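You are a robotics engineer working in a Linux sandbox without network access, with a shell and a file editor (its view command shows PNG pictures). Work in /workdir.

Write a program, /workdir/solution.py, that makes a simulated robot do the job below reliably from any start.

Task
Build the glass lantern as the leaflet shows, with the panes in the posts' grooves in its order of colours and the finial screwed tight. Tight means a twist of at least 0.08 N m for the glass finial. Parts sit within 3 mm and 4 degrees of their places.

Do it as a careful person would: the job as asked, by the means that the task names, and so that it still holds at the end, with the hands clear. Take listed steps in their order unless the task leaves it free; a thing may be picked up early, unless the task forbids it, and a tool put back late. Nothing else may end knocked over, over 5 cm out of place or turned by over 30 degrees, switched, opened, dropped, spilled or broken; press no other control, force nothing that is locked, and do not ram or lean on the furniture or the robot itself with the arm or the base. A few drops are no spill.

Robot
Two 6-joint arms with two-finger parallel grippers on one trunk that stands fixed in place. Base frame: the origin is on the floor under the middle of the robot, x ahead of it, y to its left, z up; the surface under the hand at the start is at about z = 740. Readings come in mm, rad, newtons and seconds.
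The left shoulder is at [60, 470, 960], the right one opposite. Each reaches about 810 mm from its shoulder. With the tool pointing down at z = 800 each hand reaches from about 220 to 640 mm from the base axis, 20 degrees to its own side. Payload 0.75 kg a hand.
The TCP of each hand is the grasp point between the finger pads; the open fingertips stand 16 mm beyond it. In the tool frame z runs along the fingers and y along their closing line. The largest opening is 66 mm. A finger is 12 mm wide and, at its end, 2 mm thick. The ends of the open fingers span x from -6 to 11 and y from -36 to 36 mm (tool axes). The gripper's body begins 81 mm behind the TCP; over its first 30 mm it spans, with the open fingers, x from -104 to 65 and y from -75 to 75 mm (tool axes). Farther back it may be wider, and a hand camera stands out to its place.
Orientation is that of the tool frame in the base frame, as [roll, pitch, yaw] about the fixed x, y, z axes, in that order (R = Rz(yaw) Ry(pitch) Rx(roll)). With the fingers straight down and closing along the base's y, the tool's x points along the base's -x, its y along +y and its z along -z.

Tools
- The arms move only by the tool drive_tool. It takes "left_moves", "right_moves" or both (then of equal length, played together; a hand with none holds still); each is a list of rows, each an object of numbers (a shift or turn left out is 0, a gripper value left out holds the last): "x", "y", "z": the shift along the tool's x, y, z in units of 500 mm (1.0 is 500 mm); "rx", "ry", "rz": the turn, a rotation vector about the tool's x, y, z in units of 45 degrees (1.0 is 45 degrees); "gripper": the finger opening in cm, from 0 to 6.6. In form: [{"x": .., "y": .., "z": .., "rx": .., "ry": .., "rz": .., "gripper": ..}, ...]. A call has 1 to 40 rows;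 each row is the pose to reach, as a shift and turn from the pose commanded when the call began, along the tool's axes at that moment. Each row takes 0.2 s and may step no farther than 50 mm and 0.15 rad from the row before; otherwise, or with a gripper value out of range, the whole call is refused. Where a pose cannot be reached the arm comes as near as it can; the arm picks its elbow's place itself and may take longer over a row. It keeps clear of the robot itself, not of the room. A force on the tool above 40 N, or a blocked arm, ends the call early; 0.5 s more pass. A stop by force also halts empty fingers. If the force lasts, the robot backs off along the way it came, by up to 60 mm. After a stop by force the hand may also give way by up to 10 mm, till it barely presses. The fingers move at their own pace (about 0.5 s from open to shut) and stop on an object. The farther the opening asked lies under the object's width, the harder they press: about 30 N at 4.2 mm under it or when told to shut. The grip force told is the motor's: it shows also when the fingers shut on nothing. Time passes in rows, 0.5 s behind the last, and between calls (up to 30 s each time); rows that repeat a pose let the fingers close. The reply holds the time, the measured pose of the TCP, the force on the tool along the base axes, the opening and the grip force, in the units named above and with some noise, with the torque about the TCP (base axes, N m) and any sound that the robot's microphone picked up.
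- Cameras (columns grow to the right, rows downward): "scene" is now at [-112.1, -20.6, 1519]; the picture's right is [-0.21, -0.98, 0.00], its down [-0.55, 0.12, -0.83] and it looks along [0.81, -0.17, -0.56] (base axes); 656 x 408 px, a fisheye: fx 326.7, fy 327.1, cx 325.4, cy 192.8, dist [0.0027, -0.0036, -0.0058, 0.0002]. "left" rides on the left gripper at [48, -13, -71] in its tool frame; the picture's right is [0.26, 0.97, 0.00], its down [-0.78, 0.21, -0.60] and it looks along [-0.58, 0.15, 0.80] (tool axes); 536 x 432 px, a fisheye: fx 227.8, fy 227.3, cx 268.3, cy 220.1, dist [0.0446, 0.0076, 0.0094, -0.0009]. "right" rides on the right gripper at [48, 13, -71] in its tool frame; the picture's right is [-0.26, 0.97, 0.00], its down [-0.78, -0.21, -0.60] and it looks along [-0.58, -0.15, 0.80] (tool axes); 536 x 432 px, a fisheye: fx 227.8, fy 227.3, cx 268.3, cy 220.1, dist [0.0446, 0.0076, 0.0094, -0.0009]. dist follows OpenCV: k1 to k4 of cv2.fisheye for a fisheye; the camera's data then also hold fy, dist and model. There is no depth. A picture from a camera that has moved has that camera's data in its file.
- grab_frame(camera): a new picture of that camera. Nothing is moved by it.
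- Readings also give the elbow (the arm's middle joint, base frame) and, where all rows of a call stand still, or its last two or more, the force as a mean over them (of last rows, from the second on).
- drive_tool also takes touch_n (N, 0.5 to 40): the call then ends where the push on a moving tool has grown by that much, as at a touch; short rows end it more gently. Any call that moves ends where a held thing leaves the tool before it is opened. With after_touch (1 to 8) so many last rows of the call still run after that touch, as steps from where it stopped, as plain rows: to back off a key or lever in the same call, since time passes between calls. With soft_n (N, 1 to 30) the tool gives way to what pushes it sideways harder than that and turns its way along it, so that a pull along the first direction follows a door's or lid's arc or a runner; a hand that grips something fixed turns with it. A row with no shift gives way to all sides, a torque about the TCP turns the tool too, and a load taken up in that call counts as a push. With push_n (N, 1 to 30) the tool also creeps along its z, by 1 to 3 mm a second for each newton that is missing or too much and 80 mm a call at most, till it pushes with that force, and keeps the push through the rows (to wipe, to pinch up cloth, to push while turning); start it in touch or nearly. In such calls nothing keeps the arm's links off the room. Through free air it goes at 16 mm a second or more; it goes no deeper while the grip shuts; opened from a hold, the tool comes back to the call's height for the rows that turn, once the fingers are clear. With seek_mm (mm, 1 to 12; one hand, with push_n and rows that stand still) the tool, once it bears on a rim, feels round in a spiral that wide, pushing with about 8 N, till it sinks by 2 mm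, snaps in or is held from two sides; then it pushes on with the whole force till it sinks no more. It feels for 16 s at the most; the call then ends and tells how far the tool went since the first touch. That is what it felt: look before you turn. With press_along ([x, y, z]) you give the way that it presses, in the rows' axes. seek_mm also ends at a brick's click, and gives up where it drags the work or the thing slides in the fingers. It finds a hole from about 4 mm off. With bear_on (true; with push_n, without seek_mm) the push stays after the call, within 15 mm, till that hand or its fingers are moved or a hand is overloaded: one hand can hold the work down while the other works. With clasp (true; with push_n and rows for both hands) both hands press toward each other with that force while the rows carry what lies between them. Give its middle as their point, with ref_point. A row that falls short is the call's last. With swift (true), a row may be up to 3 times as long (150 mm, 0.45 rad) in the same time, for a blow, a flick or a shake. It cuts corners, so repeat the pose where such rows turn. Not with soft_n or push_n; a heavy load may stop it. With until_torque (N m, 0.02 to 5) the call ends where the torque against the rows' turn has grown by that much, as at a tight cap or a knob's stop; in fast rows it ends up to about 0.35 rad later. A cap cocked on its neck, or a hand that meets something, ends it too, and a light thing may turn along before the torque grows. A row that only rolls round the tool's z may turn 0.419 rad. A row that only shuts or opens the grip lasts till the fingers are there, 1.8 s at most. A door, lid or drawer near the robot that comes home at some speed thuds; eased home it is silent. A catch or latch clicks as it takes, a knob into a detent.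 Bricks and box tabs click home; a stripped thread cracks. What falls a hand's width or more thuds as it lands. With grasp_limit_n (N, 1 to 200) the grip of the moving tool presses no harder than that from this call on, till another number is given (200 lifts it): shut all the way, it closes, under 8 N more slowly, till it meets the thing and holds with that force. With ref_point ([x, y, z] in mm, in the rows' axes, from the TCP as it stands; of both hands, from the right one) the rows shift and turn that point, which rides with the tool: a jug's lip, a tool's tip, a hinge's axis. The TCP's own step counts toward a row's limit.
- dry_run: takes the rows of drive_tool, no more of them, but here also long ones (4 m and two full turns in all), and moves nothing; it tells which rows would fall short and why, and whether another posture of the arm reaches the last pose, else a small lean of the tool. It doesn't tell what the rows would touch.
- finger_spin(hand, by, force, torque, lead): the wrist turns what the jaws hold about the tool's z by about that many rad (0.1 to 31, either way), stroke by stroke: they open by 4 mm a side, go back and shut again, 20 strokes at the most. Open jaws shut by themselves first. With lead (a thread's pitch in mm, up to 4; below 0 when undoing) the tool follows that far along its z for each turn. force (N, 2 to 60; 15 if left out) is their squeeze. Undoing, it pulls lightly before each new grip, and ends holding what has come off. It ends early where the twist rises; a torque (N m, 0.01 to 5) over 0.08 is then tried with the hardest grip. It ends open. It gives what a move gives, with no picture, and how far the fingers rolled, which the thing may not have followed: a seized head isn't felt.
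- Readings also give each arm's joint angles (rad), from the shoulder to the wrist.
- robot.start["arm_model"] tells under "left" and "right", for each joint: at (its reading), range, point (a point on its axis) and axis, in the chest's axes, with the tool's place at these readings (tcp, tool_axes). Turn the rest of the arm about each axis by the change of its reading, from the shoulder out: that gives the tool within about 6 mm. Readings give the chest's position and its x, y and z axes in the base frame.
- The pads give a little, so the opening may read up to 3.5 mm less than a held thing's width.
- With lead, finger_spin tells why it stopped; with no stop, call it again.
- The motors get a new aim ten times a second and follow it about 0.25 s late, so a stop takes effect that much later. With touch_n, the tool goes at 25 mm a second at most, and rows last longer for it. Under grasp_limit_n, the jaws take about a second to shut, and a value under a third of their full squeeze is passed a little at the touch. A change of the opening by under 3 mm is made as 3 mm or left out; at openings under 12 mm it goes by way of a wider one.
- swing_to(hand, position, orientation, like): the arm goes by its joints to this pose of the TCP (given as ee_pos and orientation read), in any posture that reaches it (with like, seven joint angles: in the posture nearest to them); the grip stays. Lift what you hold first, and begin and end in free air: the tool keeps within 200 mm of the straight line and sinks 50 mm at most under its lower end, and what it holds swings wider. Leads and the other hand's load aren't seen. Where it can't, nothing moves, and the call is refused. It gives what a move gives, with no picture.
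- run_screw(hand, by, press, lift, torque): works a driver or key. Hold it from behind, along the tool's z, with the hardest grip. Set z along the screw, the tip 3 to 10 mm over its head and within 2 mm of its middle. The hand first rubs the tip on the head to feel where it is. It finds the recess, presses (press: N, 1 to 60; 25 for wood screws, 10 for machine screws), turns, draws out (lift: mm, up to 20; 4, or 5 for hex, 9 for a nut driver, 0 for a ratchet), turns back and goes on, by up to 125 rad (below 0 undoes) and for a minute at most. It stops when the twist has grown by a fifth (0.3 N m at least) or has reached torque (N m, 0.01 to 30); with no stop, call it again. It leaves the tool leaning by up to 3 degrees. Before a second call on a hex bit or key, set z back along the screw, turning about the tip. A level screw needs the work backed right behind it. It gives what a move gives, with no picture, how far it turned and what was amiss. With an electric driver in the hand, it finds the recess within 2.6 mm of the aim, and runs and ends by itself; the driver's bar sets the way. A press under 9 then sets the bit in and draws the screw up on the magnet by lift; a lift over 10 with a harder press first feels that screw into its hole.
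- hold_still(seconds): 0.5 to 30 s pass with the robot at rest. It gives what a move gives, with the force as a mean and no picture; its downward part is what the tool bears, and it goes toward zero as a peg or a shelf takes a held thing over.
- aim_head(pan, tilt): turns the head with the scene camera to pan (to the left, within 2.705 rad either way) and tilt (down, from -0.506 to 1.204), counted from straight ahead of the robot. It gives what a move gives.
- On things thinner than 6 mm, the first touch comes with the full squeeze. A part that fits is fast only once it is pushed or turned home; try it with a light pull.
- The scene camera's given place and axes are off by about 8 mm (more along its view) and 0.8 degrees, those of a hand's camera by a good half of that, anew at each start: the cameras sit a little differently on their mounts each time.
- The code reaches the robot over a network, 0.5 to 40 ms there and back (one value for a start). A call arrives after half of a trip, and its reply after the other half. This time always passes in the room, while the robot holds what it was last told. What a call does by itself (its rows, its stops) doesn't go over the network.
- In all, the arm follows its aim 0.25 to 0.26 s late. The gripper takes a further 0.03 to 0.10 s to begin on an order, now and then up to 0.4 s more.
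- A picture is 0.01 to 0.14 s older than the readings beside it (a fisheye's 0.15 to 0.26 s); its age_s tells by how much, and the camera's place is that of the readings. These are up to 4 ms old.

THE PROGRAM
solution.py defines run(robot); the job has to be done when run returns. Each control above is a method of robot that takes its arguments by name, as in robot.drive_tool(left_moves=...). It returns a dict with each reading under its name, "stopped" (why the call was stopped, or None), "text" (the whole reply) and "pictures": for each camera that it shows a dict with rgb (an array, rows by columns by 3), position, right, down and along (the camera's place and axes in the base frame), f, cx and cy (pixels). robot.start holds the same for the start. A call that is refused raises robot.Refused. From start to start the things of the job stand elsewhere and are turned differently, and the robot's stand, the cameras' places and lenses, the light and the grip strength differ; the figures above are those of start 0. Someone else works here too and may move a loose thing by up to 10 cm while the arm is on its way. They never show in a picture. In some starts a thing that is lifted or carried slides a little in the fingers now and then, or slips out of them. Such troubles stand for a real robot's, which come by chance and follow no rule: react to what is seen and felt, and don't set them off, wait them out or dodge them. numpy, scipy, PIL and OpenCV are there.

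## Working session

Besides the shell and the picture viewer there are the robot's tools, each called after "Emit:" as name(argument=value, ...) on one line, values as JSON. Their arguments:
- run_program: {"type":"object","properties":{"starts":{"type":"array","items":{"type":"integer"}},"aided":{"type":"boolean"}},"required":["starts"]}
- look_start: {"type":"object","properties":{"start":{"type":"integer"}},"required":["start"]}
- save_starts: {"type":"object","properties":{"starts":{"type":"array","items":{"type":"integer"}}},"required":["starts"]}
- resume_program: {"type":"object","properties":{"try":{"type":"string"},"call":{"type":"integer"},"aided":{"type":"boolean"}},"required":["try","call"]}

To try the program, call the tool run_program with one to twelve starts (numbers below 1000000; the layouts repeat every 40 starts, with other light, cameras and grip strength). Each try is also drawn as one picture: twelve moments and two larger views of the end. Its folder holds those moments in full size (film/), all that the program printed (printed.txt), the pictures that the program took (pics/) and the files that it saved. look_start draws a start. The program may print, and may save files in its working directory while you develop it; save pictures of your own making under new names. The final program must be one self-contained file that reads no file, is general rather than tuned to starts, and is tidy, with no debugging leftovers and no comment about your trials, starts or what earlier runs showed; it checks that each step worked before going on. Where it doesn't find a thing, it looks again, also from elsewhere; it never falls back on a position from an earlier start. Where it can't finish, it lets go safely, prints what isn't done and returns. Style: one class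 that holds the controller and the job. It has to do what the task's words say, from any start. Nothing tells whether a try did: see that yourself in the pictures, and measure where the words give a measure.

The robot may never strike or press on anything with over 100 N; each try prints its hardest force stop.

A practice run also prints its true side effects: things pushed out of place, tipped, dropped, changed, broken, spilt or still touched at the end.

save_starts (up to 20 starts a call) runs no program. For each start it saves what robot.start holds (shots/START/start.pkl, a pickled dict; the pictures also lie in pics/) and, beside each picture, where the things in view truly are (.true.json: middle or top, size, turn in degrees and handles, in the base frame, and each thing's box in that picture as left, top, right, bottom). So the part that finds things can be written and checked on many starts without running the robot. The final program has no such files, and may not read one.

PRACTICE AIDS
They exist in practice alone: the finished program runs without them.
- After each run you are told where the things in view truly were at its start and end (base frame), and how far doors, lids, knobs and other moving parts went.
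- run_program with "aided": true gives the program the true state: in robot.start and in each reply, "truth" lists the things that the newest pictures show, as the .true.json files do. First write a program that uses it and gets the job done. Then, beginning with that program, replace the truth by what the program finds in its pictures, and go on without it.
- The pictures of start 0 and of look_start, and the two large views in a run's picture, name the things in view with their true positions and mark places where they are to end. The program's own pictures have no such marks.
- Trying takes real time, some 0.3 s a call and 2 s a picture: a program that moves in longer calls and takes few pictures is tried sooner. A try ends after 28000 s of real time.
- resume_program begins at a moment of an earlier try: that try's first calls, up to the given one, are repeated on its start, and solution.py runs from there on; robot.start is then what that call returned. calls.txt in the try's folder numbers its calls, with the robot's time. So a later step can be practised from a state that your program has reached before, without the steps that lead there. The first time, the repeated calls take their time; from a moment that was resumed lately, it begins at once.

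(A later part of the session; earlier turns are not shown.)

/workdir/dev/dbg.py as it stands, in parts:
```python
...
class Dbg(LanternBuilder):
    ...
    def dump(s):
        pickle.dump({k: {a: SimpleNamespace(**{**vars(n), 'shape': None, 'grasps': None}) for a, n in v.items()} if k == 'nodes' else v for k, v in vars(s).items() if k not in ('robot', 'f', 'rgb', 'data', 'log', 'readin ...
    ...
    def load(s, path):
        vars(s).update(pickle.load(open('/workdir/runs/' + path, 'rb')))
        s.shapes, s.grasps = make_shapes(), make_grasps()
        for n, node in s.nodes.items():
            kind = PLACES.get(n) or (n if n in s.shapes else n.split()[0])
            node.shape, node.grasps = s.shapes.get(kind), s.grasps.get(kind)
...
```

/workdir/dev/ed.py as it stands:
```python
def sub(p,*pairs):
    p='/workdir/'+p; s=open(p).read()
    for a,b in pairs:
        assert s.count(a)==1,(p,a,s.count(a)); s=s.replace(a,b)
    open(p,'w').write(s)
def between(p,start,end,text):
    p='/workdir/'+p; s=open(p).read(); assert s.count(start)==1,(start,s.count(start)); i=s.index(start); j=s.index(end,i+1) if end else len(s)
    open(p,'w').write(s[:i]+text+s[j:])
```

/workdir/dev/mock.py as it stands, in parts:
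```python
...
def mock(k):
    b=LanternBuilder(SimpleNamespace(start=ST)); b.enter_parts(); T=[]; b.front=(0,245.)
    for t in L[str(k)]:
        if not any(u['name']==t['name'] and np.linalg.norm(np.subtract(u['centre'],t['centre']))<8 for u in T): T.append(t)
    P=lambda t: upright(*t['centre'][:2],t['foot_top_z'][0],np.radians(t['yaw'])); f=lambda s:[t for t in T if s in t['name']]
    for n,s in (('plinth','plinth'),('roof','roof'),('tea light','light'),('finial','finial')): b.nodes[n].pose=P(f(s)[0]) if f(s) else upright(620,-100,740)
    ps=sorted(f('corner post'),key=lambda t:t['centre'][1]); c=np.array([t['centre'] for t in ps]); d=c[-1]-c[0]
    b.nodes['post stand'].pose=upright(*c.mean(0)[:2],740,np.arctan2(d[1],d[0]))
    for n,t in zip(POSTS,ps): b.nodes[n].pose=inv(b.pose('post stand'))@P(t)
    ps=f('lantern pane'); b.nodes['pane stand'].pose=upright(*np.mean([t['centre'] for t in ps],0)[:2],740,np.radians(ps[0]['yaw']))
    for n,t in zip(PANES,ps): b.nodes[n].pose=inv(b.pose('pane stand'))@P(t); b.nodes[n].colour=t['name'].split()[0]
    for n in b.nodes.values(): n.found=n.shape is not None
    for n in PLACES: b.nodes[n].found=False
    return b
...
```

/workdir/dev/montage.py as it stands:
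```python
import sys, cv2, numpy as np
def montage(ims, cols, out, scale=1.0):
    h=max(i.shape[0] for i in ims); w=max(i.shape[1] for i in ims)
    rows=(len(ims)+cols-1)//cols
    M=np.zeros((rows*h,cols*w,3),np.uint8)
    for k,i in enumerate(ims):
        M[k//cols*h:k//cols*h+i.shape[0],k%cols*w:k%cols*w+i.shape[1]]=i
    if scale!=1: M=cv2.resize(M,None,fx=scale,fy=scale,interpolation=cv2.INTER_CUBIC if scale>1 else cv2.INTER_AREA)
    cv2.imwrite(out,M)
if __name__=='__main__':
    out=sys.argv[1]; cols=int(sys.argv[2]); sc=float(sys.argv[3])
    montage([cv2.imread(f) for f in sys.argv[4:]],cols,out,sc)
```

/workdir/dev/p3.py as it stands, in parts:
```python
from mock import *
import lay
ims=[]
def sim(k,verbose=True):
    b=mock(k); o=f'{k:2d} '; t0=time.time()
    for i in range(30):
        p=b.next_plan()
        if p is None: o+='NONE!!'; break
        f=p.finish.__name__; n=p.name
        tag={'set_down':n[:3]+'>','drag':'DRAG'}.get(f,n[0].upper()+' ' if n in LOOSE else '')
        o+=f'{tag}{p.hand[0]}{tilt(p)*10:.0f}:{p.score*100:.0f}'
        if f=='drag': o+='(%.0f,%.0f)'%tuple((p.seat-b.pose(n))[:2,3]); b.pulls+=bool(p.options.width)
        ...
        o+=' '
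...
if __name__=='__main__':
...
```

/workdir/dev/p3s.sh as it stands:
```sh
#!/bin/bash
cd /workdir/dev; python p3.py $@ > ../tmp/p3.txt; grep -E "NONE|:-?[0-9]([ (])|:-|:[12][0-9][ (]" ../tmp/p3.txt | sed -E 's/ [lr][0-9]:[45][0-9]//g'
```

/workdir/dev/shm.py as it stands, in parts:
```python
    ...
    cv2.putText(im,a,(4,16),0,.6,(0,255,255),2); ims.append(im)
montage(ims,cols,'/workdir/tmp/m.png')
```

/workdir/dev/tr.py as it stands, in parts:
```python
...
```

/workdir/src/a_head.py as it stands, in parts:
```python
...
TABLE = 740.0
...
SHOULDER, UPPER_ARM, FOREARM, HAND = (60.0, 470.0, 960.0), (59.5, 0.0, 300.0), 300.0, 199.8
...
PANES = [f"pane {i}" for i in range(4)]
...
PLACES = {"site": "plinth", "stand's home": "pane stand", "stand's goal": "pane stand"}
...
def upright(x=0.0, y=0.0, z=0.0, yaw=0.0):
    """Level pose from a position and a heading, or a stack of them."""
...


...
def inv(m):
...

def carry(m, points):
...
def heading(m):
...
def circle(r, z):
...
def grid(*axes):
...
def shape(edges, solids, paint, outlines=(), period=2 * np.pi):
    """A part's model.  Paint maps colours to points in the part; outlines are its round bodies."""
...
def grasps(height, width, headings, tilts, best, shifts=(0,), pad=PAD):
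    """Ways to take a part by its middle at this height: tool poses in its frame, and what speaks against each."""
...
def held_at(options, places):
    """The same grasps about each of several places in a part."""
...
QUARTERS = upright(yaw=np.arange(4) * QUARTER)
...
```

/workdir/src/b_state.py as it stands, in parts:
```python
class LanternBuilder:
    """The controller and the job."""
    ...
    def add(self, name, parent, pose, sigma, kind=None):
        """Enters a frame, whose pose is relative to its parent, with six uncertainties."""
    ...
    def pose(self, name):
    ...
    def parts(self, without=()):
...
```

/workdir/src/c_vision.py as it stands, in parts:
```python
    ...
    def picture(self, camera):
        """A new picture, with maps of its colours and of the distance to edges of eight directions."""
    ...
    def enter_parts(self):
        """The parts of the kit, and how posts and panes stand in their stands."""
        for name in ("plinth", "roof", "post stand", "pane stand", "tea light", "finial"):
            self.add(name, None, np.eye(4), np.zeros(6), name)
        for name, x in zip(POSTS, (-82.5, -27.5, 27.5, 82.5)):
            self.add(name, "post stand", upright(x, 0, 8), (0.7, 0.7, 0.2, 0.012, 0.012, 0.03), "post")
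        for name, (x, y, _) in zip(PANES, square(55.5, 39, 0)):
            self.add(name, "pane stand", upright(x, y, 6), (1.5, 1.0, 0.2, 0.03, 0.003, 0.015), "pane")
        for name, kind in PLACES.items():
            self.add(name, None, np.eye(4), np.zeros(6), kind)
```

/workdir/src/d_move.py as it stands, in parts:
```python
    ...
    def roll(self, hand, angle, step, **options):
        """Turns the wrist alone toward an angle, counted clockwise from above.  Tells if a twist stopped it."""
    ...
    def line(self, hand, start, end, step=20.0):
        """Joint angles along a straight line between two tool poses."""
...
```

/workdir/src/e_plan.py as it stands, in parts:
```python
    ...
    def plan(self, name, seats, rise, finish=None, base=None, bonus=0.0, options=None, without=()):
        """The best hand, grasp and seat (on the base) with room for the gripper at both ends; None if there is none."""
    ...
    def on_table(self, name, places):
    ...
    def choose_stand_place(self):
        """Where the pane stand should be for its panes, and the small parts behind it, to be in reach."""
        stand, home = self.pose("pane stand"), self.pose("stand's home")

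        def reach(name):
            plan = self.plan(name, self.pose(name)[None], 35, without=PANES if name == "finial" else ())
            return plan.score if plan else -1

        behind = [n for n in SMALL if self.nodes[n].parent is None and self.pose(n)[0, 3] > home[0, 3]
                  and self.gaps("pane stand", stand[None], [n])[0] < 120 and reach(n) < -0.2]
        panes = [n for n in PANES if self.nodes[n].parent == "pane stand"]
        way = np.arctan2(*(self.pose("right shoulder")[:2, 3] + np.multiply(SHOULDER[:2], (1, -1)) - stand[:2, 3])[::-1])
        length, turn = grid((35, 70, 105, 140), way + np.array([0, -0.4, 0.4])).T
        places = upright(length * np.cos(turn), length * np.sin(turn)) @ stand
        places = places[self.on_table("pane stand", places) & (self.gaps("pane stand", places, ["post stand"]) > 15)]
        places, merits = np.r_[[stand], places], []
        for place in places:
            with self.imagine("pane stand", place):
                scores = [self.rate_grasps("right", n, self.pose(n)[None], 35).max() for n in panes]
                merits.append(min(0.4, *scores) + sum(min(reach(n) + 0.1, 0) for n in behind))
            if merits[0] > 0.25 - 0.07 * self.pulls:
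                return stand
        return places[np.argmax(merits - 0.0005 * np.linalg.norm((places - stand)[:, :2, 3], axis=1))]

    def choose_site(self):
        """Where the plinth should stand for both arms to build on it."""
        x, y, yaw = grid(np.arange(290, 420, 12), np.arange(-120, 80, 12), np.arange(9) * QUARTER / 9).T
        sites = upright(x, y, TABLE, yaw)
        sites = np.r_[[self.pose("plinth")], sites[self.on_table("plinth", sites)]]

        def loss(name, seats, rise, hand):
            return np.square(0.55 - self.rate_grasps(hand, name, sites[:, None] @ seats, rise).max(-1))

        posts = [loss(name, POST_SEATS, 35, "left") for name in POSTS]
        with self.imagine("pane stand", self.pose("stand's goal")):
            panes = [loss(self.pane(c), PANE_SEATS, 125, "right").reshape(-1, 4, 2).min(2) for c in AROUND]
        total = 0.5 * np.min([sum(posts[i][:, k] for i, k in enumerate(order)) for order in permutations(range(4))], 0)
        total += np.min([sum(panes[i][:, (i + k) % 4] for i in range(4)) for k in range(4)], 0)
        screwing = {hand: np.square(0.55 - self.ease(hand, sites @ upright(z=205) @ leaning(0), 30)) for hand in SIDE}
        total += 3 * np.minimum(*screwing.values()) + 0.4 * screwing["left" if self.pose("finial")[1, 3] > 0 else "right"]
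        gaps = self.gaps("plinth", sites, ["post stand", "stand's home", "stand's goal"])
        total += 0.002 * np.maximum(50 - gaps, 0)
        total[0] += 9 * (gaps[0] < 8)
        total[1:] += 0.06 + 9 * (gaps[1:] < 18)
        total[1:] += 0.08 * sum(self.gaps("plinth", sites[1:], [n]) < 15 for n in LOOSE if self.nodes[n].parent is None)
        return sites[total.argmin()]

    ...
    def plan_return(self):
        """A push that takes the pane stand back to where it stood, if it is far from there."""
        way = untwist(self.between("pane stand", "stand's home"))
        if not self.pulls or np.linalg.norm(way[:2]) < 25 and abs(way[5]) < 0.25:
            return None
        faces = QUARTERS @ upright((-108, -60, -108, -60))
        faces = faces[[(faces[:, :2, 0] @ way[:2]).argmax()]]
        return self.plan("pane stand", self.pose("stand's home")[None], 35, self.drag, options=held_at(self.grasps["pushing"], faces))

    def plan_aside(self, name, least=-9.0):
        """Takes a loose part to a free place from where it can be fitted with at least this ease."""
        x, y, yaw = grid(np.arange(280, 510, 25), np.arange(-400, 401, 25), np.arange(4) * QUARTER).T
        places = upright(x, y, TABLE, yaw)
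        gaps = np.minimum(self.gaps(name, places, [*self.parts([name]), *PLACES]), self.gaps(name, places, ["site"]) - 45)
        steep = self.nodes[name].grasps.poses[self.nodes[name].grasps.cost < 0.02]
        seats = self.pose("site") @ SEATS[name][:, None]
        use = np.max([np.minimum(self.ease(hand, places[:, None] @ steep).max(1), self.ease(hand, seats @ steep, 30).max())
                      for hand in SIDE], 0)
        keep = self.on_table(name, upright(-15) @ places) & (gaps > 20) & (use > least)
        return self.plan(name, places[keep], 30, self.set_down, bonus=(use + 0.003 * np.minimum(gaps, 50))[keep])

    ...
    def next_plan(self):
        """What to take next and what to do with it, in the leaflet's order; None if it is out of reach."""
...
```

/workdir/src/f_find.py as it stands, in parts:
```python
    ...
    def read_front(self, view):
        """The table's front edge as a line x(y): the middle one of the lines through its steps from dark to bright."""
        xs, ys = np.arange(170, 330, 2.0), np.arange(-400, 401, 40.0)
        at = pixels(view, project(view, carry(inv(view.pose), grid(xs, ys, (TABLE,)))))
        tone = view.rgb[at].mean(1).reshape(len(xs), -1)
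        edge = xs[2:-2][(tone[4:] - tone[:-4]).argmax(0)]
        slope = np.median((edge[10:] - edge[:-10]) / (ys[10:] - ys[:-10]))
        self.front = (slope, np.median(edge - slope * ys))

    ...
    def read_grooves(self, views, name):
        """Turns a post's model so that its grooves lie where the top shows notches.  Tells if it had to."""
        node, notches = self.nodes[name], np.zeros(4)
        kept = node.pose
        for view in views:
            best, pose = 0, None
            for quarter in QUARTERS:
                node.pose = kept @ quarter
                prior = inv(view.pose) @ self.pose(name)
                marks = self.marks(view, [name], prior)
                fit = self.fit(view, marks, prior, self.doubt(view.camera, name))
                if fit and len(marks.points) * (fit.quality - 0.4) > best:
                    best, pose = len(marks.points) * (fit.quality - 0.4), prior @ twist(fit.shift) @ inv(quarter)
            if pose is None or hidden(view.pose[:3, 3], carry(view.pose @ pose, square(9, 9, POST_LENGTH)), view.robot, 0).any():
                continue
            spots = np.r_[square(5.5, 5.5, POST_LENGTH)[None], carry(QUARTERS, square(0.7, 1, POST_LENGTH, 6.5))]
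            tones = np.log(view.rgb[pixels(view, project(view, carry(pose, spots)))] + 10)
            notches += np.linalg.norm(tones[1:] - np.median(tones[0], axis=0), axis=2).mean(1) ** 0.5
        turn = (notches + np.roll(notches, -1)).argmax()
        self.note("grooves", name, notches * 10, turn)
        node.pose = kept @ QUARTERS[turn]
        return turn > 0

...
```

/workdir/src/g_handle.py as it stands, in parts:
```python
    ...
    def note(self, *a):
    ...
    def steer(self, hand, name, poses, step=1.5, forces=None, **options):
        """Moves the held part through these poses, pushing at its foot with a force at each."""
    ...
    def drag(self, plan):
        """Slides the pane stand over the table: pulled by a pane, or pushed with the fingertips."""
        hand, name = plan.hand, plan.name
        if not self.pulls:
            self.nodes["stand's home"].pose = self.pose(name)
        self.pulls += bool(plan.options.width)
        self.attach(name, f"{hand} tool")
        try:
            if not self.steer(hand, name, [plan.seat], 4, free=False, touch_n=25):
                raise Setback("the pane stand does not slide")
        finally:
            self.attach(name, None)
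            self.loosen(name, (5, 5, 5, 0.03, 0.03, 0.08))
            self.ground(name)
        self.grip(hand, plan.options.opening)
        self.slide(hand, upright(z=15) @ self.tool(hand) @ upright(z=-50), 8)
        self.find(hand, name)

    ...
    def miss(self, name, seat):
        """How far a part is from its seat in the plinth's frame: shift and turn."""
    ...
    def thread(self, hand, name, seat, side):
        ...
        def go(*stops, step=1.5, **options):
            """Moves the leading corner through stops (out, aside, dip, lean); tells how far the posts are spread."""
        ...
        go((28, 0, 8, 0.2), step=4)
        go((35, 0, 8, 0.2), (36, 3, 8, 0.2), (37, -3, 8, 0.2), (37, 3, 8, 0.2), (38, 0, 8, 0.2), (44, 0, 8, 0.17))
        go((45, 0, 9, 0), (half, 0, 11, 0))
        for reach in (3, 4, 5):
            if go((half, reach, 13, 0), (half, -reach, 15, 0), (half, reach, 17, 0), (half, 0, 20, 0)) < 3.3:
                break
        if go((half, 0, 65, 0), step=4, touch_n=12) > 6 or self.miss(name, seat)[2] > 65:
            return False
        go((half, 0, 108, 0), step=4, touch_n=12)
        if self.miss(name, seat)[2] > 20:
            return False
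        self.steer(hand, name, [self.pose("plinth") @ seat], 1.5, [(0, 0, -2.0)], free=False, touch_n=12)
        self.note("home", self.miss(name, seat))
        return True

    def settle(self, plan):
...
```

```bash
cd /workdir/dev; python tr.py 027_start242 "pane 2" 122 131 | cut -c1-170; python tr.py 027_start242 "pane 3" 148 153| cut -c1-170;  python tr.py 027_start256 "pane 0" 86 90| cut -c1-170; python tr.py 027_start269 "pane 1" 136 146| cut -c1-170; python tr.py 027_start250 "post 3" 42 56| cut -c1-170; ./p3s.sh; grep DRAG ../tmp/p3.txt
```

```text
122 right abs [ 1.2 -0.2 -0.3] rel [ 0.2 -0.4 -0.3] cam [-0.3 -0.   0.4] 0.4 0 inhand [ 0.6  0.1 -5.3]
123 right abs [ 1.1  0.3 -0.5] rel [-0.   0.2 -0.6] cam [ 0.1 -0.6  0.3] 11.0 11 inhand [ 0.9  0.1 -5.3]
124 right abs [ 1.3  0.3 -0.6] rel [ 0.1  0.3 -0.7] cam [ 0.2 -0.6  0.4] 11.5 12 inhand [ 0.9  0.  -5.3]
125 right abs [ 1.   0.2 -0. ] rel [-0.2  0.3 -0.1] cam [ 0.2 -0.3 -0.2] 10.0 10 inhand [ 0.9  0.  -5.3]
126 right abs [ 1.2 -0.1 -0.2] rel [-0.  -0.  -0.3] cam [-0.1 -0.2  0.2] 0.3 0 inhand [ 0.9 -0.  -5.3]
127 right abs [ 1.7 -0.1 -0.1] rel [ 0.5  0.  -0.2] cam [0.1 0.2 0.5] 0.2 0 inhand [ 0.8  0.  -5.2]
128 right abs [ 1.3  0.1 -0.7] rel [ 0.   0.2 -0.8] cam [ 0.2 -0.6  0.6] 0.4 0 inhand [ 0.8  0.1 -5.1]
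129 right abs [ 1.4 -0.4  0.7] rel [ 0.2 -0.2  0.6] cam [-0.2  0.6 -0.3] 0.3 0 inhand [ 1.4 -0.1 -0.8]
130 right abs [ 1.1 -0.1 -0.4] rel [-0.1  0.1 -0.5] cam [ 0.  -0.4  0.2] 0.4 0 inhand [ 6.4  1.1 32.3]
131 right abs [-0.2  0.8  0.6] rel [-1.4  1.   0.5] cam [1.7 0.5 0.1] 0.1 0 inhand [ 21.3 106.3  58.3]
148 right abs [0.7 0.2 0.2] rel [-0.1  0.   0.1] cam [ 0.2  0.1 -0. ] 3.4 3 inhand [-4.7  0.4 -3.5]
149 right abs [0.7 0.1 0.2] rel [-0.1 -0.   0.1] cam [ 0.1  0.  -0.1] 3.4 3 inhand [-4.9 -1.4 -3.1]
150 right abs [ 1.1 -0.5  0.5] rel [ 0.3 -0.6  0.3] cam [-0.4  0.2 -0.6] 3.3 3 inhand [-4.6  0.2 -2.8]
151 right abs [ 2.3 -0.8 -0.9] rel [ 1.5 -0.8 -1. ] cam [-0.6 -0.3  1.9] 0.3 1 inhand [-0.6 -0.1  3.6]
152 right abs [ 1.9  0.3 -0.2] rel [ 1.2  0.3 -0.3] cam [ 0.4 -0.2  1.2] 11.4 12 inhand [-0.5 -0.1  3.8]
153 right abs [ 2.8 -0.2 -0.5] rel [ 2.1 -0.2 -0.7] cam [ 0.1 -0.4  2.2] 11.6 12 inhand [-0.5 -0.1  3.8]
86 right abs [-1.5  4.   0.4] rel [1.8 0.2 0.5] cam [-1.6  0.9  0.3] 0.4 0 inhand [-5.2  0.2 -2.5]
87 right abs [-1.5  4.   0.6] rel [1.8 0.3 0.6] cam [-1.6  1.1  0.3] 0.5 0 inhand [-6.1  0.2 -3. ]
88 right abs [-3.   3.4 -0.4] rel [ 0.3 -0.4 -0.3] cam [-0.4 -0.1  0.4] 2.6 3 inhand [-5.  -0.3 -0.3]
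89 right abs [-3.2  3.8 -0.3] rel [ 0.1  0.1 -0.3] cam [ 0.1 -0.3  0.2] 11.3 11 inhand [-4.8 -0.2 -0.5]
90 right abs [-2.8  3.8 -0.6] rel [ 0.5  0.  -0.6] cam [-0.1 -0.4  0.6] 11.4 12 inhand [-4.9 -0.2 -0.5]
136 right abs [-0.9 -3.7  0.1] rel [-0.2 -1.8  0.1] cam [-0.2 -0.5 -1.7] 3.6 4 inhand [18.4 -0.7 22.7]
137 right abs [-0.9 -3.7  0.1] rel [-0.2 -1.7  0. ] cam [-0.3 -0.5 -1.6] 3.6 4 inhand [-3.8 -0.1 -2.5]
138 right abs [-0.5 -4.8  0. ] rel [ 0.2 -2.8 -0.1] cam [-0.9 -0.8 -2.6] 3.7 4 inhand [-4.3  0.1 -2.9]
139 right abs [ 0.5 -2.2 -0.9] rel [ 1.1 -0.2 -1. ] cam [-0.1 -0.6  1.4] 0.5 0 inhand [-4.1  0.  -2.6]
140 right abs [ 0.7 -2.5 -1.3] rel [ 1.3 -0.4 -1.3] cam [-0.4 -1.1  1.5] 11.5 12 inhand [-3.5 -0.  -2.3]
141 right abs [ 1.  -1.7 -0.3] rel [ 1.6  0.5 -0.4] cam [ 0.6 -0.3  1.5] 11.6 12 inhand [-3.5 -0.1 -2. ]
142 right abs [ 1.2 -1.6 -0.9] rel [ 1.7  0.6 -1. ] cam [ 0.7 -0.9  1.7] 9.8 10 inhand [-3.5 -0.1 -1.9]
143 right abs [ 0.2 -1.7 -0.8] rel [ 0.7  0.5 -0.9] cam [ 0.5 -0.7  0.8] 0.2 0 inhand [-3.5 -0.  -2.1]
144 right abs [ 0.8 -2.4 -1.1] rel [ 1.2 -0.2 -1.2] cam [-0.1 -0.7  1.5] 0.4 0 inhand [-4.  -0.1 -2.2]
145 right abs [ 0.7 -1.8 -0.1] rel [ 1.   0.4 -0.2] cam [0.6 0.  1. ] 0.2 1 inhand [-3.8 -0.  -2.6]
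146 right abs [-8.3 -1.9 10.1] rel [-8.   0.3 10.1] cam [  0.2   7.  -10.8] 9.8 0 inhand [ -9.2   0.2 -10.7]
42 left abs [7.  9.2 0.5] rel [-0.   3.   0.9] cam [2.4 1.7 1. ] 0.2 0 inhand [ 1.6 -0.7  5.7]
43 left abs [6.6 9.1 0.3] rel [-0.5  2.9  0.6] cam [2.6 1.3 0.6] 0.7 1 inhand [ 1.  -0.1  6.2]
44 left abs [6.9 6.9 0.3] rel [0.1 0.9 0.6] cam [ 0.2  0.3 -1. ] 0.6 1 inhand [ 1.2 -0.   5.9]
45 left abs [ 7.5  7.  -0.7] rel [ 0.6  0.9 -0.3] cam [ 0.8 -0.2 -0.7] 13.5 13 inhand [ 1.1 -0.   5.9]
46 left abs [ 8.1  6.9 -0. ] rel [1.1 0.7 0.3] cam [ 1.1  0.5 -0.6] 13.7 14 inhand [ 1.1 -0.   5.9]
47 left abs [ 7.4  6.3 -1.3] rel [ 0.  -0.3 -1. ] cam [ 0.3 -0.9  0.5] 19.9 19 inhand [2.2 0.1 6.2]
48 left abs [ 7.6  6.9 -0.1] rel [0.1 0.3 0.2] cam [ 0.1  0.2 -0.3] 18.8 19 inhand [1.1 0.2 5.4]
49 left abs [ 6.6  5.7 -1.2] rel [-1.3 -0.9 -0.9] cam [-1.5 -0.3  0.9] 13.4 14 inhand [1.1 0.1 5.3]
50 left abs [ 7.5  6.4 -0.9] rel [-0.3 -0.2 -0.6] cam [-0.4 -0.4  0.4] 13.9 14 inhand [1.2 0.1 5.3]
51 left abs [ 7.8  7.  -1.2] rel [ 0.4  0.6 -0.9] cam [ 0.4 -1.1  0.1] 16.5 17 inhand [ 0.9 -0.3  5.1]
52 left abs [ 8.3  6.5 -1.4] rel [ 0.9  0.1 -1.1] cam [ 0.8 -0.9  0.7] 16.8 17 inhand [ 0.9 -0.3  4.9]
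53 left abs [ 8.7  6.7 -2. ] rel [ 1.5  0.6 -1.7] cam [ 2.1 -1.1  0.1] 13.2 13 inhand [ 0.8 -0.2  4.9]
54 left abs [ 8.5  6.8 -0.3] rel [1.3 0.6 0. ] cam [ 1.3  0.4 -0.4] 13.8 14 inhand [ 0.7 -0.2  4.9]
55 left abs [ 7.5  6.5 -0.7] rel [-0.4 -0.1 -0.4] cam [-0.3 -0.5  0.1] 16.2 16 inhand [0.6 0.2 4.8]
56 left abs [7.9 7.1 0.4] rel [-0.   0.6  0.7] cam [ 0.   0.4 -0.8] 0.6 0 inhand [15.3  3.5 28.3]
 0 fin>l0:55 pli>l5:48(326,24) T r6:22 R F  7s
 2 tea>r2:55 pli>l2:55(314,-36) DRAGr5:51(-108,-89) T fin>r7:3 DRAGr5:54(109,87) R F  10s
 5 pli>l3:53(314,-24) T fin>r6:29 R F  7s
 6 roo>l2:55 fin>l2:51 pli>l5:48(326,24) T r6:25 R F  9s
11 tea>r2:55 fin>r0:55 pli>l3:53(338,-48) DRAGr5:51(-61,-34) T DRAGr3:28(62,36) R l7:25 F  10s
12 pli>l3:53(326,12) T r6:36 fin>r8:-28 R F l0:30  5s
14 fin>r0:55 pli>l2:55(314,-36) tea>r7:11 T R F  8s
16 pli>l2:55(326,24) DRAGr5:51(-35,-5) T r7:23 r6:24 fin>l8:-32 DRAGr3:51(36,3) R F  7s
18 fin>r0:55 pli>l3:53(314,-36) DRAGr5:51(-97,-40) T DRAGr3:49(98,39) roo>l8:6 R F  7s
19 fin>r0:55 pli>l2:55(314,-36) T l9:24 l7:32 R F  6s
23 pli>r2:55(314,-24) tea>r8:15 T R F  6s
25 tea>l2:55 pli>r3:53(314,-12) T r6:39 fin>l8:13 R F r0:31  6s
26 tea>r2:55 pli>r2:55(314,-24) DRAGr5:51(-32,-15) T fin>r7:13 DRAGr3:44(33,16) R F  7s
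28 pli>l6:40(326,24) T r6:22 R F  4s
29 tea>r2:55 pli>l2:55(314,-12) DRAGr5:51(-55,-43) T r6:35 fin>r8:-16 R F  7s
36 fin>l3:50 pli>l2:55(326,24) T r6:28 R F  5s
37 tea>l2:55 pli>r7:28(326,-12) T R F r0:28  5s
38 pli>l2:55(326,24) T r6:26 R F  4s
39 tea>r2:55 pli>r2:55(314,-24) DRAGr5:51(-62,-32) T l6:23 l9:5 fin>r8:-24 DRAGr8:37(61,30) R F  7s
 2 tea>r2:55 pli>l2:55(314,-36) DRAGr5:51(-108,-89) T r2:54 l6:45 l3:54 l2:55 l2:55 r3:54 r2:55 r3:54 r6:43 fin>r7:3 DRAGr5:54(109,87) R l3:53 F r0:54  10s
 9 fin>r3:50 pli>l2:55(314,-48) DRAGr5:51(-31,-15) T r3:30 l6:44 l5:50 l3:54 l2:55 r2:55 r2:55 r2:55 r3:53 DRAGr3:36(32,17) R l3:52 F r0:54  9s
11 tea>r2:55 fin>r0:55 pli>l3:53(338,-48) DRAGr5:51(-61,-34) T r2:55 l6:43 l5:46 l3:47 l2:55 r2:55 r2:48 r2:54 r5:42 DRAGr3:28(62,36) R l7:25 F r0:55  10s
16 pli>l2:55(326,24) DRAGr5:51(-35,-5) T r7:23 l3:54 l3:54 l3:54 l3:54 r6:43 r3:54 r3:54 r6:24 fin>l8:-32 DRAGr3:51(36,3) R l2:55 F l0:49  7s
18 fin>r0:55 pli>l3:53(314,-36) DRAGr5:51(-97,-40) T r0:54 l6:45 l3:54 l2:55 l2:55 r2:54 r2:55 r2:55 r5:49 DRAGr3:49(98,39) roo>l8:6 R l3:53 F r0:54  7s
26 tea>r2:55 pli>r2:55(314,-24) DRAGr5:51(-32,-15) T r2:55 l6:42 l6:45 l3:54 l2:55 r3:54 r2:55 r2:55 r5:44 fin>r7:13 DRAGr3:44(33,16) R l3:53 F r0:52  7s
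29 tea>r2:55 pli>l2:55(314,-12) DRAGr5:51(-55,-43) T r2:55 l5:49 l5:50 l2:55 l2:55 r3:54 r2:54 r3:54 r6:35 fin>r8:-16 R l2:55 F r0:45  7s
33 pli>l3:53(326,-48) DRAGr5:51(-30,-19) T r2:55 l8:37 l6:45 l5:51 l3:53 r2:55 r2:55 r2:55 r6:43 fin>r5:38 DRAGr3:54(28,18) R l3:53 F r0:53  5s
35 fin>r3:50 pli>l2:55(314,-36) DRAGr5:51(-56,-43) T r2:55 l6:45 l3:54 l2:55 l2:55 r3:54 r2:55 r2:55 r6:41 R l3:53 F r0:54  6s
39 tea>r2:55 pli>r2:55(314,-24) DRAGr5:51(-62,-32) T r2:55 l6:23 l6:42 l3:54 l9:5 l2:55 r5:44 r3:54 r2:55 r2:55 fin>r8:-24 DRAGr8:37(61,30) R l3:53 F r0:52  7s
```

```bash
cd /workdir/dev; cat > /tmp/e4.py <<'EOF'
from ed import *
between('src/e_plan.py','        way = np.arctan2(*(self.pose("right shoulder")','        places = places[self.on_table("pane stand"','''        towards = np.sign((inv(home) @ (SHOULDER[0], -SHOULDER[1], TABLE, 1))[:2])
        places = home @ upright(*(grid((0, 25, 60, 100, 140, 180), (0, 20, 38)) * towards).T)
''')
sub('src/e_plan.py',('''for its panes, and the small parts behind it, to be in reach."""''','''for its panes, and the small parts behind it, to be in reach.

        It is drawn mainly along its length, so that a push on its end can take it back."""'''))
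between('src/e_plan.py','''        if not self.pulls or np.linalg.norm(way[:2])''','    def plan_aside','''        if not self.pulls or np.hypot(*way[:2]) < 42 or abs(way[0]) < 15:
            return None
        end = upright(yaw=np.pi * (way[0] < 0)) @ upright(-108)
        place = self.pose("pane stand") @ upright(way[0], np.clip(way[1], *np.multiply((-0.12, 0.12), abs(way[0]))))
        return self.plan("pane stand", place[None], 35, self.drag, options=held_at(self.grasps["pushing"], end[None]))

''')
sub('src/g_handle.py',('''        go((half, 0, 108, 0), step=4, touch_n=12)
        if self.miss(name, seat)[2] > 20:
            return False
        self.steer(hand, name, [self.pose("plinth") @ seat], 1.5, [(0, 0, -2.0)], free=False, touch_n=12)
        self.note("home", self.miss(name, seat))
        return True
''','''        self.steer(hand, name, self.pose("plinth") @ seat @ upright(z=(7, 0)), 3, [(0, 0, 0), (0, 0, -2.0)], free=False, touch_n=12)
        self.note("home", self.miss(name, seat))
        return self.miss(name, seat)[2] < 15
'''))
sub('src/f_find.py',('''        """Turns a post's model so that its grooves lie where the top shows notches.  Tells if it had to."""
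        node, notches = self.nodes[name], np.zeros(4)
        kept = node.pose
''','''        """Turns a post's model so that its grooves lie where the top has shown notches so far.  Tells if it had to."""
        node = self.nodes[name]
        kept, notches = node.pose, node.notches
'''),
('''        node.pose = kept @ QUARTERS[turn]
''','''        node.pose, node.notches = kept @ QUARTERS[turn], np.roll(notches, -turn)
'''))
sub('src/c_vision.py',('''(0.7, 0.7, 0.2, 0.012, 0.012, 0.03), "post")
''','''(0.7, 0.7, 0.2, 0.012, 0.012, 0.03), "post")
            self.nodes[name].notches = np.zeros(4)
'''))
EOF
PYTHONPATH=. python /tmp/e4.py; python - <<'EOF'
from mock import *
F={}
for k in range(40):
    st=pickle.load(open(f'/workdir/shots/{k}/start.pkl','rb'))
    b=LanternBuilder(SimpleNamespace(start=st,grab_frame=lambda camera:st)); b.enter_parts(); b.read_front(b.picture('scene')); F[k]=[float(x) for x in b.front]
print({k:(round(a,2),round(b)) for k,(a,b) in F.items()}); json.dump(F,open('fronts.json','w'))
for r in sorted(glob.glob('/workdir/runs/02[67]*')):
    s=pickle.load(open(sorted(glob.glob(r+'/state*'))[0],'rb')); print(r[-3:],int(r[-3:])%40,np.round(s['front'],2))
EOF
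```

```text
{0: (-0.01, 226), 1: (0.0, 220), 2: (-0.01, 271), 3: (-0.01, 212), 4: (0.01, 239), 5: (0.01, 236), 6: (-0.01, 219), 7: (0.0, 234), 8: (0.01, 251), 9: (-0.01, 276), 10: (0.01, 243), 11: (0.01, 277), 12: (0.01, 217), 13: (0.01, 217), 14: (0.0, 284), 15: (0.01, 233), 16: (0.0, 278), 17: (0.01, 222), 18: (-0.02, 316), 19: (0.01, 280), 20: (-0.01, 242), 21: (-0.01, 229), 22: (-0.01, 208), 23: (-0.01, 269), 24: (0.0, 216), 25: (0.01, 274), 26: (0.01, 289), 27: (-0.01, 226), 28: (0.01, 286), 29: (0.01, 280), 30: (0.01, 282), 31: (-0.01, 226), 32: (-0.01, 286), 33: (0.01, 290), 34: (-0.01, 231), 35: (0.0, 230), 36: (0.01, 234), 37: (-0.01, 252), 38: (0.0, 272), 39: (-0.01, 284)}
200 0 [ -0.02 243.  ]
204 4 [  0. 214.]
209 9 [  0.02 263.2 ]
213 13 [ -0.01 236.4 ]
241 1 [  0.  224.6]
242 2 [  0.  281.4]
246 6 [  0. 220.]
250 10 [  0.  234.8]
256 16 [  0.02 275.  ]
269 29 [  0.01 279.2 ]
```

```bash
cd /workdir/dev; sed -i 's/np.arange(170, 330, 2.0)/np.arange(170, 370, 2.0)/' ../src/f_find.py; sed -i "s/b.front=(0,245.)/b.front=json.load(open('\/workdir\/dev\/fronts.json'))[str(k)]/" mock.py; ./p3s.sh > /dev/null; cat ../tmp/p3.txt | sed -E 's/ [lr][0-9]:[45][0-9]//g'
```

```text
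 0 fin>l0:55 pli>l5:48(302,12) T R F  6s
 1 pli>l2:55(314,48) fin>l5:39 T l5:34 R F  6s
 2 tea>r2:55 pli>l3:53(338,-48) DRAGr5:51(-48,-175) T l6:36 r6:38 fin>r7:3 DRAGr5:54(48,172) R F  6s
 3 pli>l2:55(290,12) fin>l6:33 T R F  6s
 4 fin>r0:55 pli>l6:39(314,-24) T R F  5s
 5 pli>l3:53(302,-24) T fin>r6:29 R F  5s
 6 roo>l2:55 fin>l2:51 pli>l5:48(302,24) T R F  8s
 7 pli>l3:53(302,-72) T l7:37 R F  4s
 8 pli>l2:55(326,-24) T r5:24 fin>r6:31 R F  3s
 9 fin>r3:50 pli>r3:53(362,-60) DRAGr5:51(-38,-1) T r3:30 R F  5s
10 tea>r2:55 fin>r0:55 pli>r5:48(314,-60) T R F  6s
11 tea>r2:55 fin>r0:55 pli>l3:53(350,-48) DRAGr5:51(-27,-37) DRAGr5:51(-1,1) T l6:34 r2:15 r5:7 DRAGr3:52(-6,24) R l7:25 F  5s
12 pli>l3:53(302,-12) fin>r5:41 T R F  6s
13 pli>l2:55(302,-24) T R F  4s
14 fin>r0:55 pli>l3:53(350,-48) tea>r7:11 T R F  3s
15 pli>l2:55(302,-12) fin>l5:43 T R F l0:29  5s
16 pli>l2:55(362,36) DRAGr5:51(-38,-3) T r7:23 r6:-8 r6:20 fin>l8:-32 R F  4s
17 fin>r0:55 pli>l2:55(290,-36) T R F  5s
18 fin>r0:55 pli>l5:39(398,-84) DRAGr5:51(-57,-175) T NONE!! 1s
19 fin>r0:55 pli>l3:53(350,-36) T l7:24 l9:24 R F  2s
20 tea>l2:55 pli>r2:55(314,-36) T r6:32 fin>r6:31 R F  5s
21 tea>r2:55 pli>l3:53(326,-48) T R F  5s
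22 pli>l2:55(290,-12) fin>r3:50 T R F  6s
23 pli>r2:55(338,-36) tea>r8:15 T l7:25 R F  3s
24 tea>r2:55 fin>r2:54 pli>l3:52(290,-36) T R F  7s
25 roo>l2:55 tea>r2:55 pli>r3:53(350,24) T r6:19 fin>l6:21 R F l0:35  4s
26 pli>r2:55(362,-60) DRAGr5:51(-20,-25) T l8:31 l6:31 fin>r7:13 R F  2s
27 fin>r0:55 pli>l2:55(302,-24) T R F  5s
28 pli>l5:33(362,-48) fin>l0:55 fin>r6:26 T l6:35 r6:24 R F  3s
29 tea>r2:55 pli>l3:53(350,-48) DRAGr5:51(-40,-99) T l7:38 fin>r8:-30 DRAGr5:54(15,100) R F  4s
30 pli>l2:55(350,12) T r6:5 fin>l9:-38 R F l0:28  2s
31 pli>l2:55(302,-24) T l5:22 NONE!! 4s
32 fin>r0:55 pli>l3:53(362,-48) T l8:25 r6:36 R F  2s
33 pli>l3:53(362,-48) DRAGr5:51(-20,-25) T l8:33 l5:37 r6:39 fin>r5:35 R F  2s
34 fin>r0:55 pli>l2:55(314,-12) T l6:37 R F  5s
35 fin>r3:50 pli>l2:55(302,-24) DRAGr5:51(-37,-61) T r6:38 DRAGr5:54(7,61) R F  6s
36 fin>l3:50 pli>l2:55(314,24) T r6:27 R F  5s
37 tea>l2:55 pli>r7:28(326,-12) T R F r0:28  4s
38 pli>l2:55(350,24) T r6:15 r6:35 R F l0:35  2s
39 tea>r2:55 pli>r2:55(362,-48) DRAGr5:51(-38,-25) T l7:39 l9:5 l8:37  4s
```

```bash
cd /workdir/dev; cat > p6.py <<'EOF'
from mock import *
from montage import montage
def draw(b,label):
    im=np.full((330,560,3),255,np.uint8); P=lambda p:(int(280-p[1]*.5),int(330-(p[0]-150)*.5))
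    cv2.line(im,P((b.front[1],-560)),P((b.front[1],560)),(0,0,0),1)
    for n in b.parts()+list(PLACES):
        c=carry(b.pose(n),b.nodes[n].shape.cloud); col={'site':(0,0,255),"stand's goal":(0,160,0),"stand's home":(200,200,200),'finial':(160,160,0),'tea light':(0,180,255)}.get(n,(60,60,60))
        if n in PANES: col={'teal':(160,160,0),'red':(0,0,200),'blue':(200,0,0),'yellow':(0,200,200)}[b.nodes[n].colour]
        cv2.polylines(im,[cv2.convexHull(np.int32([P(p) for p in c]))],True,col,1)
    for s in (1,-1):
        for r in (450,550,650): cv2.circle(im,P((60,470*s)),int(r*.5),(230,200,200),1)
    cv2.putText(im,label,(4,16),0,.6,(0,0,0),1); return im
ims=[]
for k in map(int,sys.argv[1:]):
    b=mock(k); b.next_plan(); ims.append(draw(b,str(k)))
montage(ims,3,'/workdir/tmp/m.png')
EOF
python p6.py 18 31 39 11 16 30 19 28 2; grep -E "^(18|31|39|11|16|30)" ../tmp/p3.txt
```

```text
11 tea>r2:55 fin>r0:55 pli>l3:53(350,-48) DRAGr5:51(-27,-37) DRAGr5:51(-1,1) T r2:55 l6:34 l5:45 l3:54 l2:55 r3:54 r2:15 r2:55 r5:7 DRAGr3:52(-6,24) R l7:25 F r0:53  5s
16 pli>l2:55(362,36) DRAGr5:51(-38,-3) T r7:23 l3:54 l3:54 l3:54 l3:54 r5:50 r5:50 r6:-8 r6:20 fin>l8:-32 R l2:55 F l0:40  4s
18 fin>r0:55 pli>l5:39(398,-84) DRAGr5:51(-57,-175) T r2:55 l6:45 l3:51 NONE!! 1s
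30 pli>l2:55(350,12) T l5:48 l5:51 l3:54 l2:55 l2:55 r5:47 r2:46 r3:54 r6:5 fin>l9:-38 R l2:55 F l0:28  2s
31 pli>l2:55(302,-24) T l2:55 l3:54 l2:55 l2:55 l5:22 r2:55 r5:45 r3:54 NONE!! 4s
39 tea>r2:55 pli>r2:55(362,-48) DRAGr5:51(-38,-25) T r2:55 l7:39 l3:54 l9:5 r2:55 l8:37 r3:54 r3:54 r3:54 r3:54 r3:54 r3:54 r3:54 r3:54 r3:54 r3:54 r3:54 r3:54 r3:54 r3:54 r3:54 r3:54 r3:54 r3:54 r3:54 r3:54 r3:54  4s
```

View /workdir/tmp/m.png

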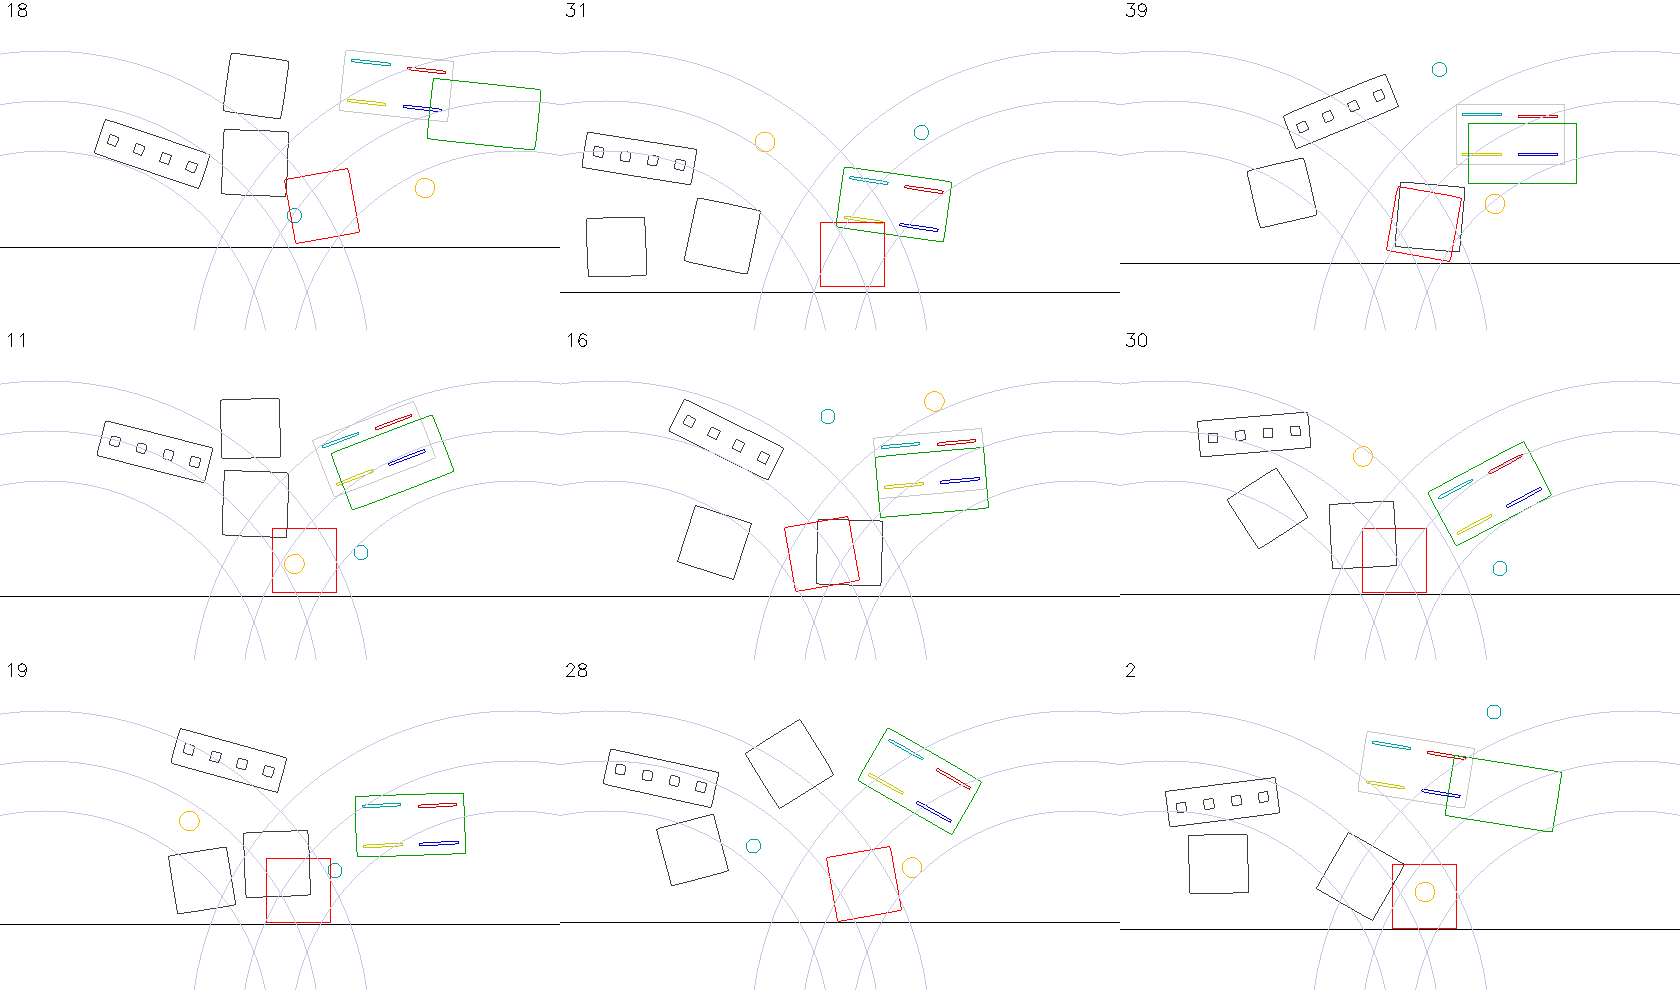

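```bash
cd /workdir/dev; cat > p7.py <<'EOF'
from mock import *
for k in map(int,sys.argv[1:]):
    b=mock(k)
    def prof(fr,ev,arg):
        if ev=='return' and fr.f_code.co_name=='choose_site':
            L=fr.f_locals; S=L['sites']; seen=set(); n=0
            for i in np.argsort(L['total']):
                key=tuple(S[i,:2,3])
                if key in seen: continue
                seen.add(key); n+=1
                print(k,S[i,:2,3],round(np.degrees(heading(S[i]))%90),'tot',L['total'][i].round(2),'gap',L['gaps'][i].round(),'posts/socket',np.array(L['posts'])[:,i].min(0),'panes',np.array(L['panes'])[:,i].min(1),np.array(L['panes'])[:,i].min(0),np.array([v[i] for v in L['screwing'].values()]))
                if n>=4: break
    sys.setprofile(prof); b.next_plan(); sys.setprofile(None)
EOF
python p7.py 31 18 39 11 16 30
```

```text
31 [302. -24.] 0 tot 9.2 gap -19.0 posts/socket [0. 0. 0. 0.] panes [0. 0. 0. 0.] [0.   0.   0.01 0.  ] [0.16 0.  ]
31 [302. -36.] 0 tot 9.21 gap -20.0 posts/socket [0. 0. 0. 0.] panes [0. 0. 0. 0.] [0. 0. 0. 0.] [0.35 0.  ]
31 [302. -48.] 80 tot 9.21 gap -19.0 posts/socket [0.01 0.   0.   0.  ] panes [0. 0. 0. 0.] [0. 0. 0. 0.] [0.73 0.  ]
31 [302. -60.] 80 tot 9.21 gap -20.0 posts/socket [0.02 0.   0.   0.  ] panes [0. 0. 0. 0.] [0. 0. 0. 0.] [0.73 0.  ]
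18 [398. -84.] 10 tot 0.3 gap 93.0 posts/socket [0.03 0.16 0.01 0.  ] panes [0.05 0.   0.01 0.  ] [0. 0. 0. 0.] [0.73 0.  ]
18 [386. -72.] 0 tot 0.3 gap 125.0 posts/socket [0.02 0.17 0.01 0.  ] panes [0.05 0.   0.01 0.  ] [0. 0. 0. 0.] [0.73 0.  ]
18 [398. -72.] 10 tot 0.3 gap 94.0 posts/socket [0.02 0.11 0.   0.  ] panes [0.05 0.   0.01 0.  ] [0. 0. 0. 0.] [0.73 0.01]
18 [386. -60.] 0 tot 0.31 gap 126.0 posts/socket [0.01 0.11 0.01 0.  ] panes [0.05 0.   0.01 0.  ] [0.   0.   0.01 0.  ] [0.73 0.02]
39 [362. -48.] 80 tot 0.41 gap 31.0 posts/socket [0.23 0.   0.   0.02] panes [0. 0. 0. 0.] [0.   0.03 0.   0.  ] [0.73 0.01]
39 [374. -60.] 70 tot 0.43 gap 27.0 posts/socket [0.18 0.09 0.   0.01] panes [0. 0. 0. 0.] [0.  0.1 0.  0. ] [0.73 0.  ]
39 [374. -72.] 70 tot 0.44 gap 23.0 posts/socket [0.28 0.15 0.   0.02] panes [0. 0. 0. 0.] [0.   0.04 0.   0.  ] [0.73 0.  ]
39 [350. -24.] 0 tot 0.45 gap 49.0 posts/socket [0.04 0.17 0.   0.  ] panes [0. 0. 0. 0.] [0.   0.   0.02 0.  ] [0.73 0.04]
11 [350. -48.] 0 tot 0.6 gap 36.0 posts/socket [0.01 0.05 0.   0.  ] panes [0.23 0.   0.17 0.  ] [0. 0. 0. 0.] [0.73 0.  ]
11 [362. -48.] 10 tot 0.6 gap 39.0 posts/socket [0.01 0.03 0.   0.  ] panes [0.23 0.   0.17 0.  ] [0. 0. 0. 0.] [0.73 0.01]
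11 [362. -60.] 20 tot 0.61 gap 27.0 posts/socket [0.02 0.03 0.   0.  ] panes [0.23 0.   0.17 0.  ] [0. 0. 0. 0.] [0.73 0.  ]
11 [350. -36.] 0 tot 0.61 gap 44.0 posts/socket [0.01 0.03 0.   0.  ] panes [0.23 0.   0.17 0.  ] [0.   0.   0.01 0.  ] [0.73 0.01]
16 [362.  36.] 10 tot 0.48 gap 65.0 posts/socket [0. 0. 0. 0.] panes [0.01 0.   0.   0.  ] [0.   0.08 0.24 0.  ] [0.03 0.73]
16 [362.  24.] 10 tot 0.49 gap 53.0 posts/socket [0. 0. 0. 0.] panes [0.01 0.   0.   0.  ] [0.   0.05 0.13 0.  ] [0.07 0.73]
16 [350. -36.] 0 tot 0.53 gap 22.0 posts/socket [0.09 0.05 0.   0.  ] panes [0.01 0.   0.   0.  ] [0.   0.   0.01 0.  ] [0.73 0.01]
16 [350. -48.] 0 tot 0.55 gap 22.0 posts/socket [0.19 0.05 0.   0.  ] panes [0.01 0.   0.   0.  ] [0. 0. 0. 0.] [0.73 0.  ]
30 [350.  12.] 0 tot 0.76 gap 30.0 posts/socket [0. 0. 0. 0.] panes [0.02 0.   0.01 0.  ] [0.   0.01 0.21 0.  ] [0.09 0.4 ]
30 [362.  36.] 10 tot 0.78 gap 48.0 posts/socket [0. 0. 0. 0.] panes [0.02 0.   0.01 0.  ] [0.   0.08 0.24 0.  ] [0.03 0.73]
30 [362.  24.] 10 tot 0.78 gap 39.0 posts/socket [0. 0. 0. 0.] panes [0.02 0.   0.01 0.  ] [0.   0.05 0.13 0.  ] [0.07 0.73]
30 [350.   0.] 0 tot 0.89 gap 21.0 posts/socket [0. 0. 0. 0.] panes [0.02 0.   0.01 0.  ] [0.   0.   0.11 0.  ] [0.19 0.19]
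```

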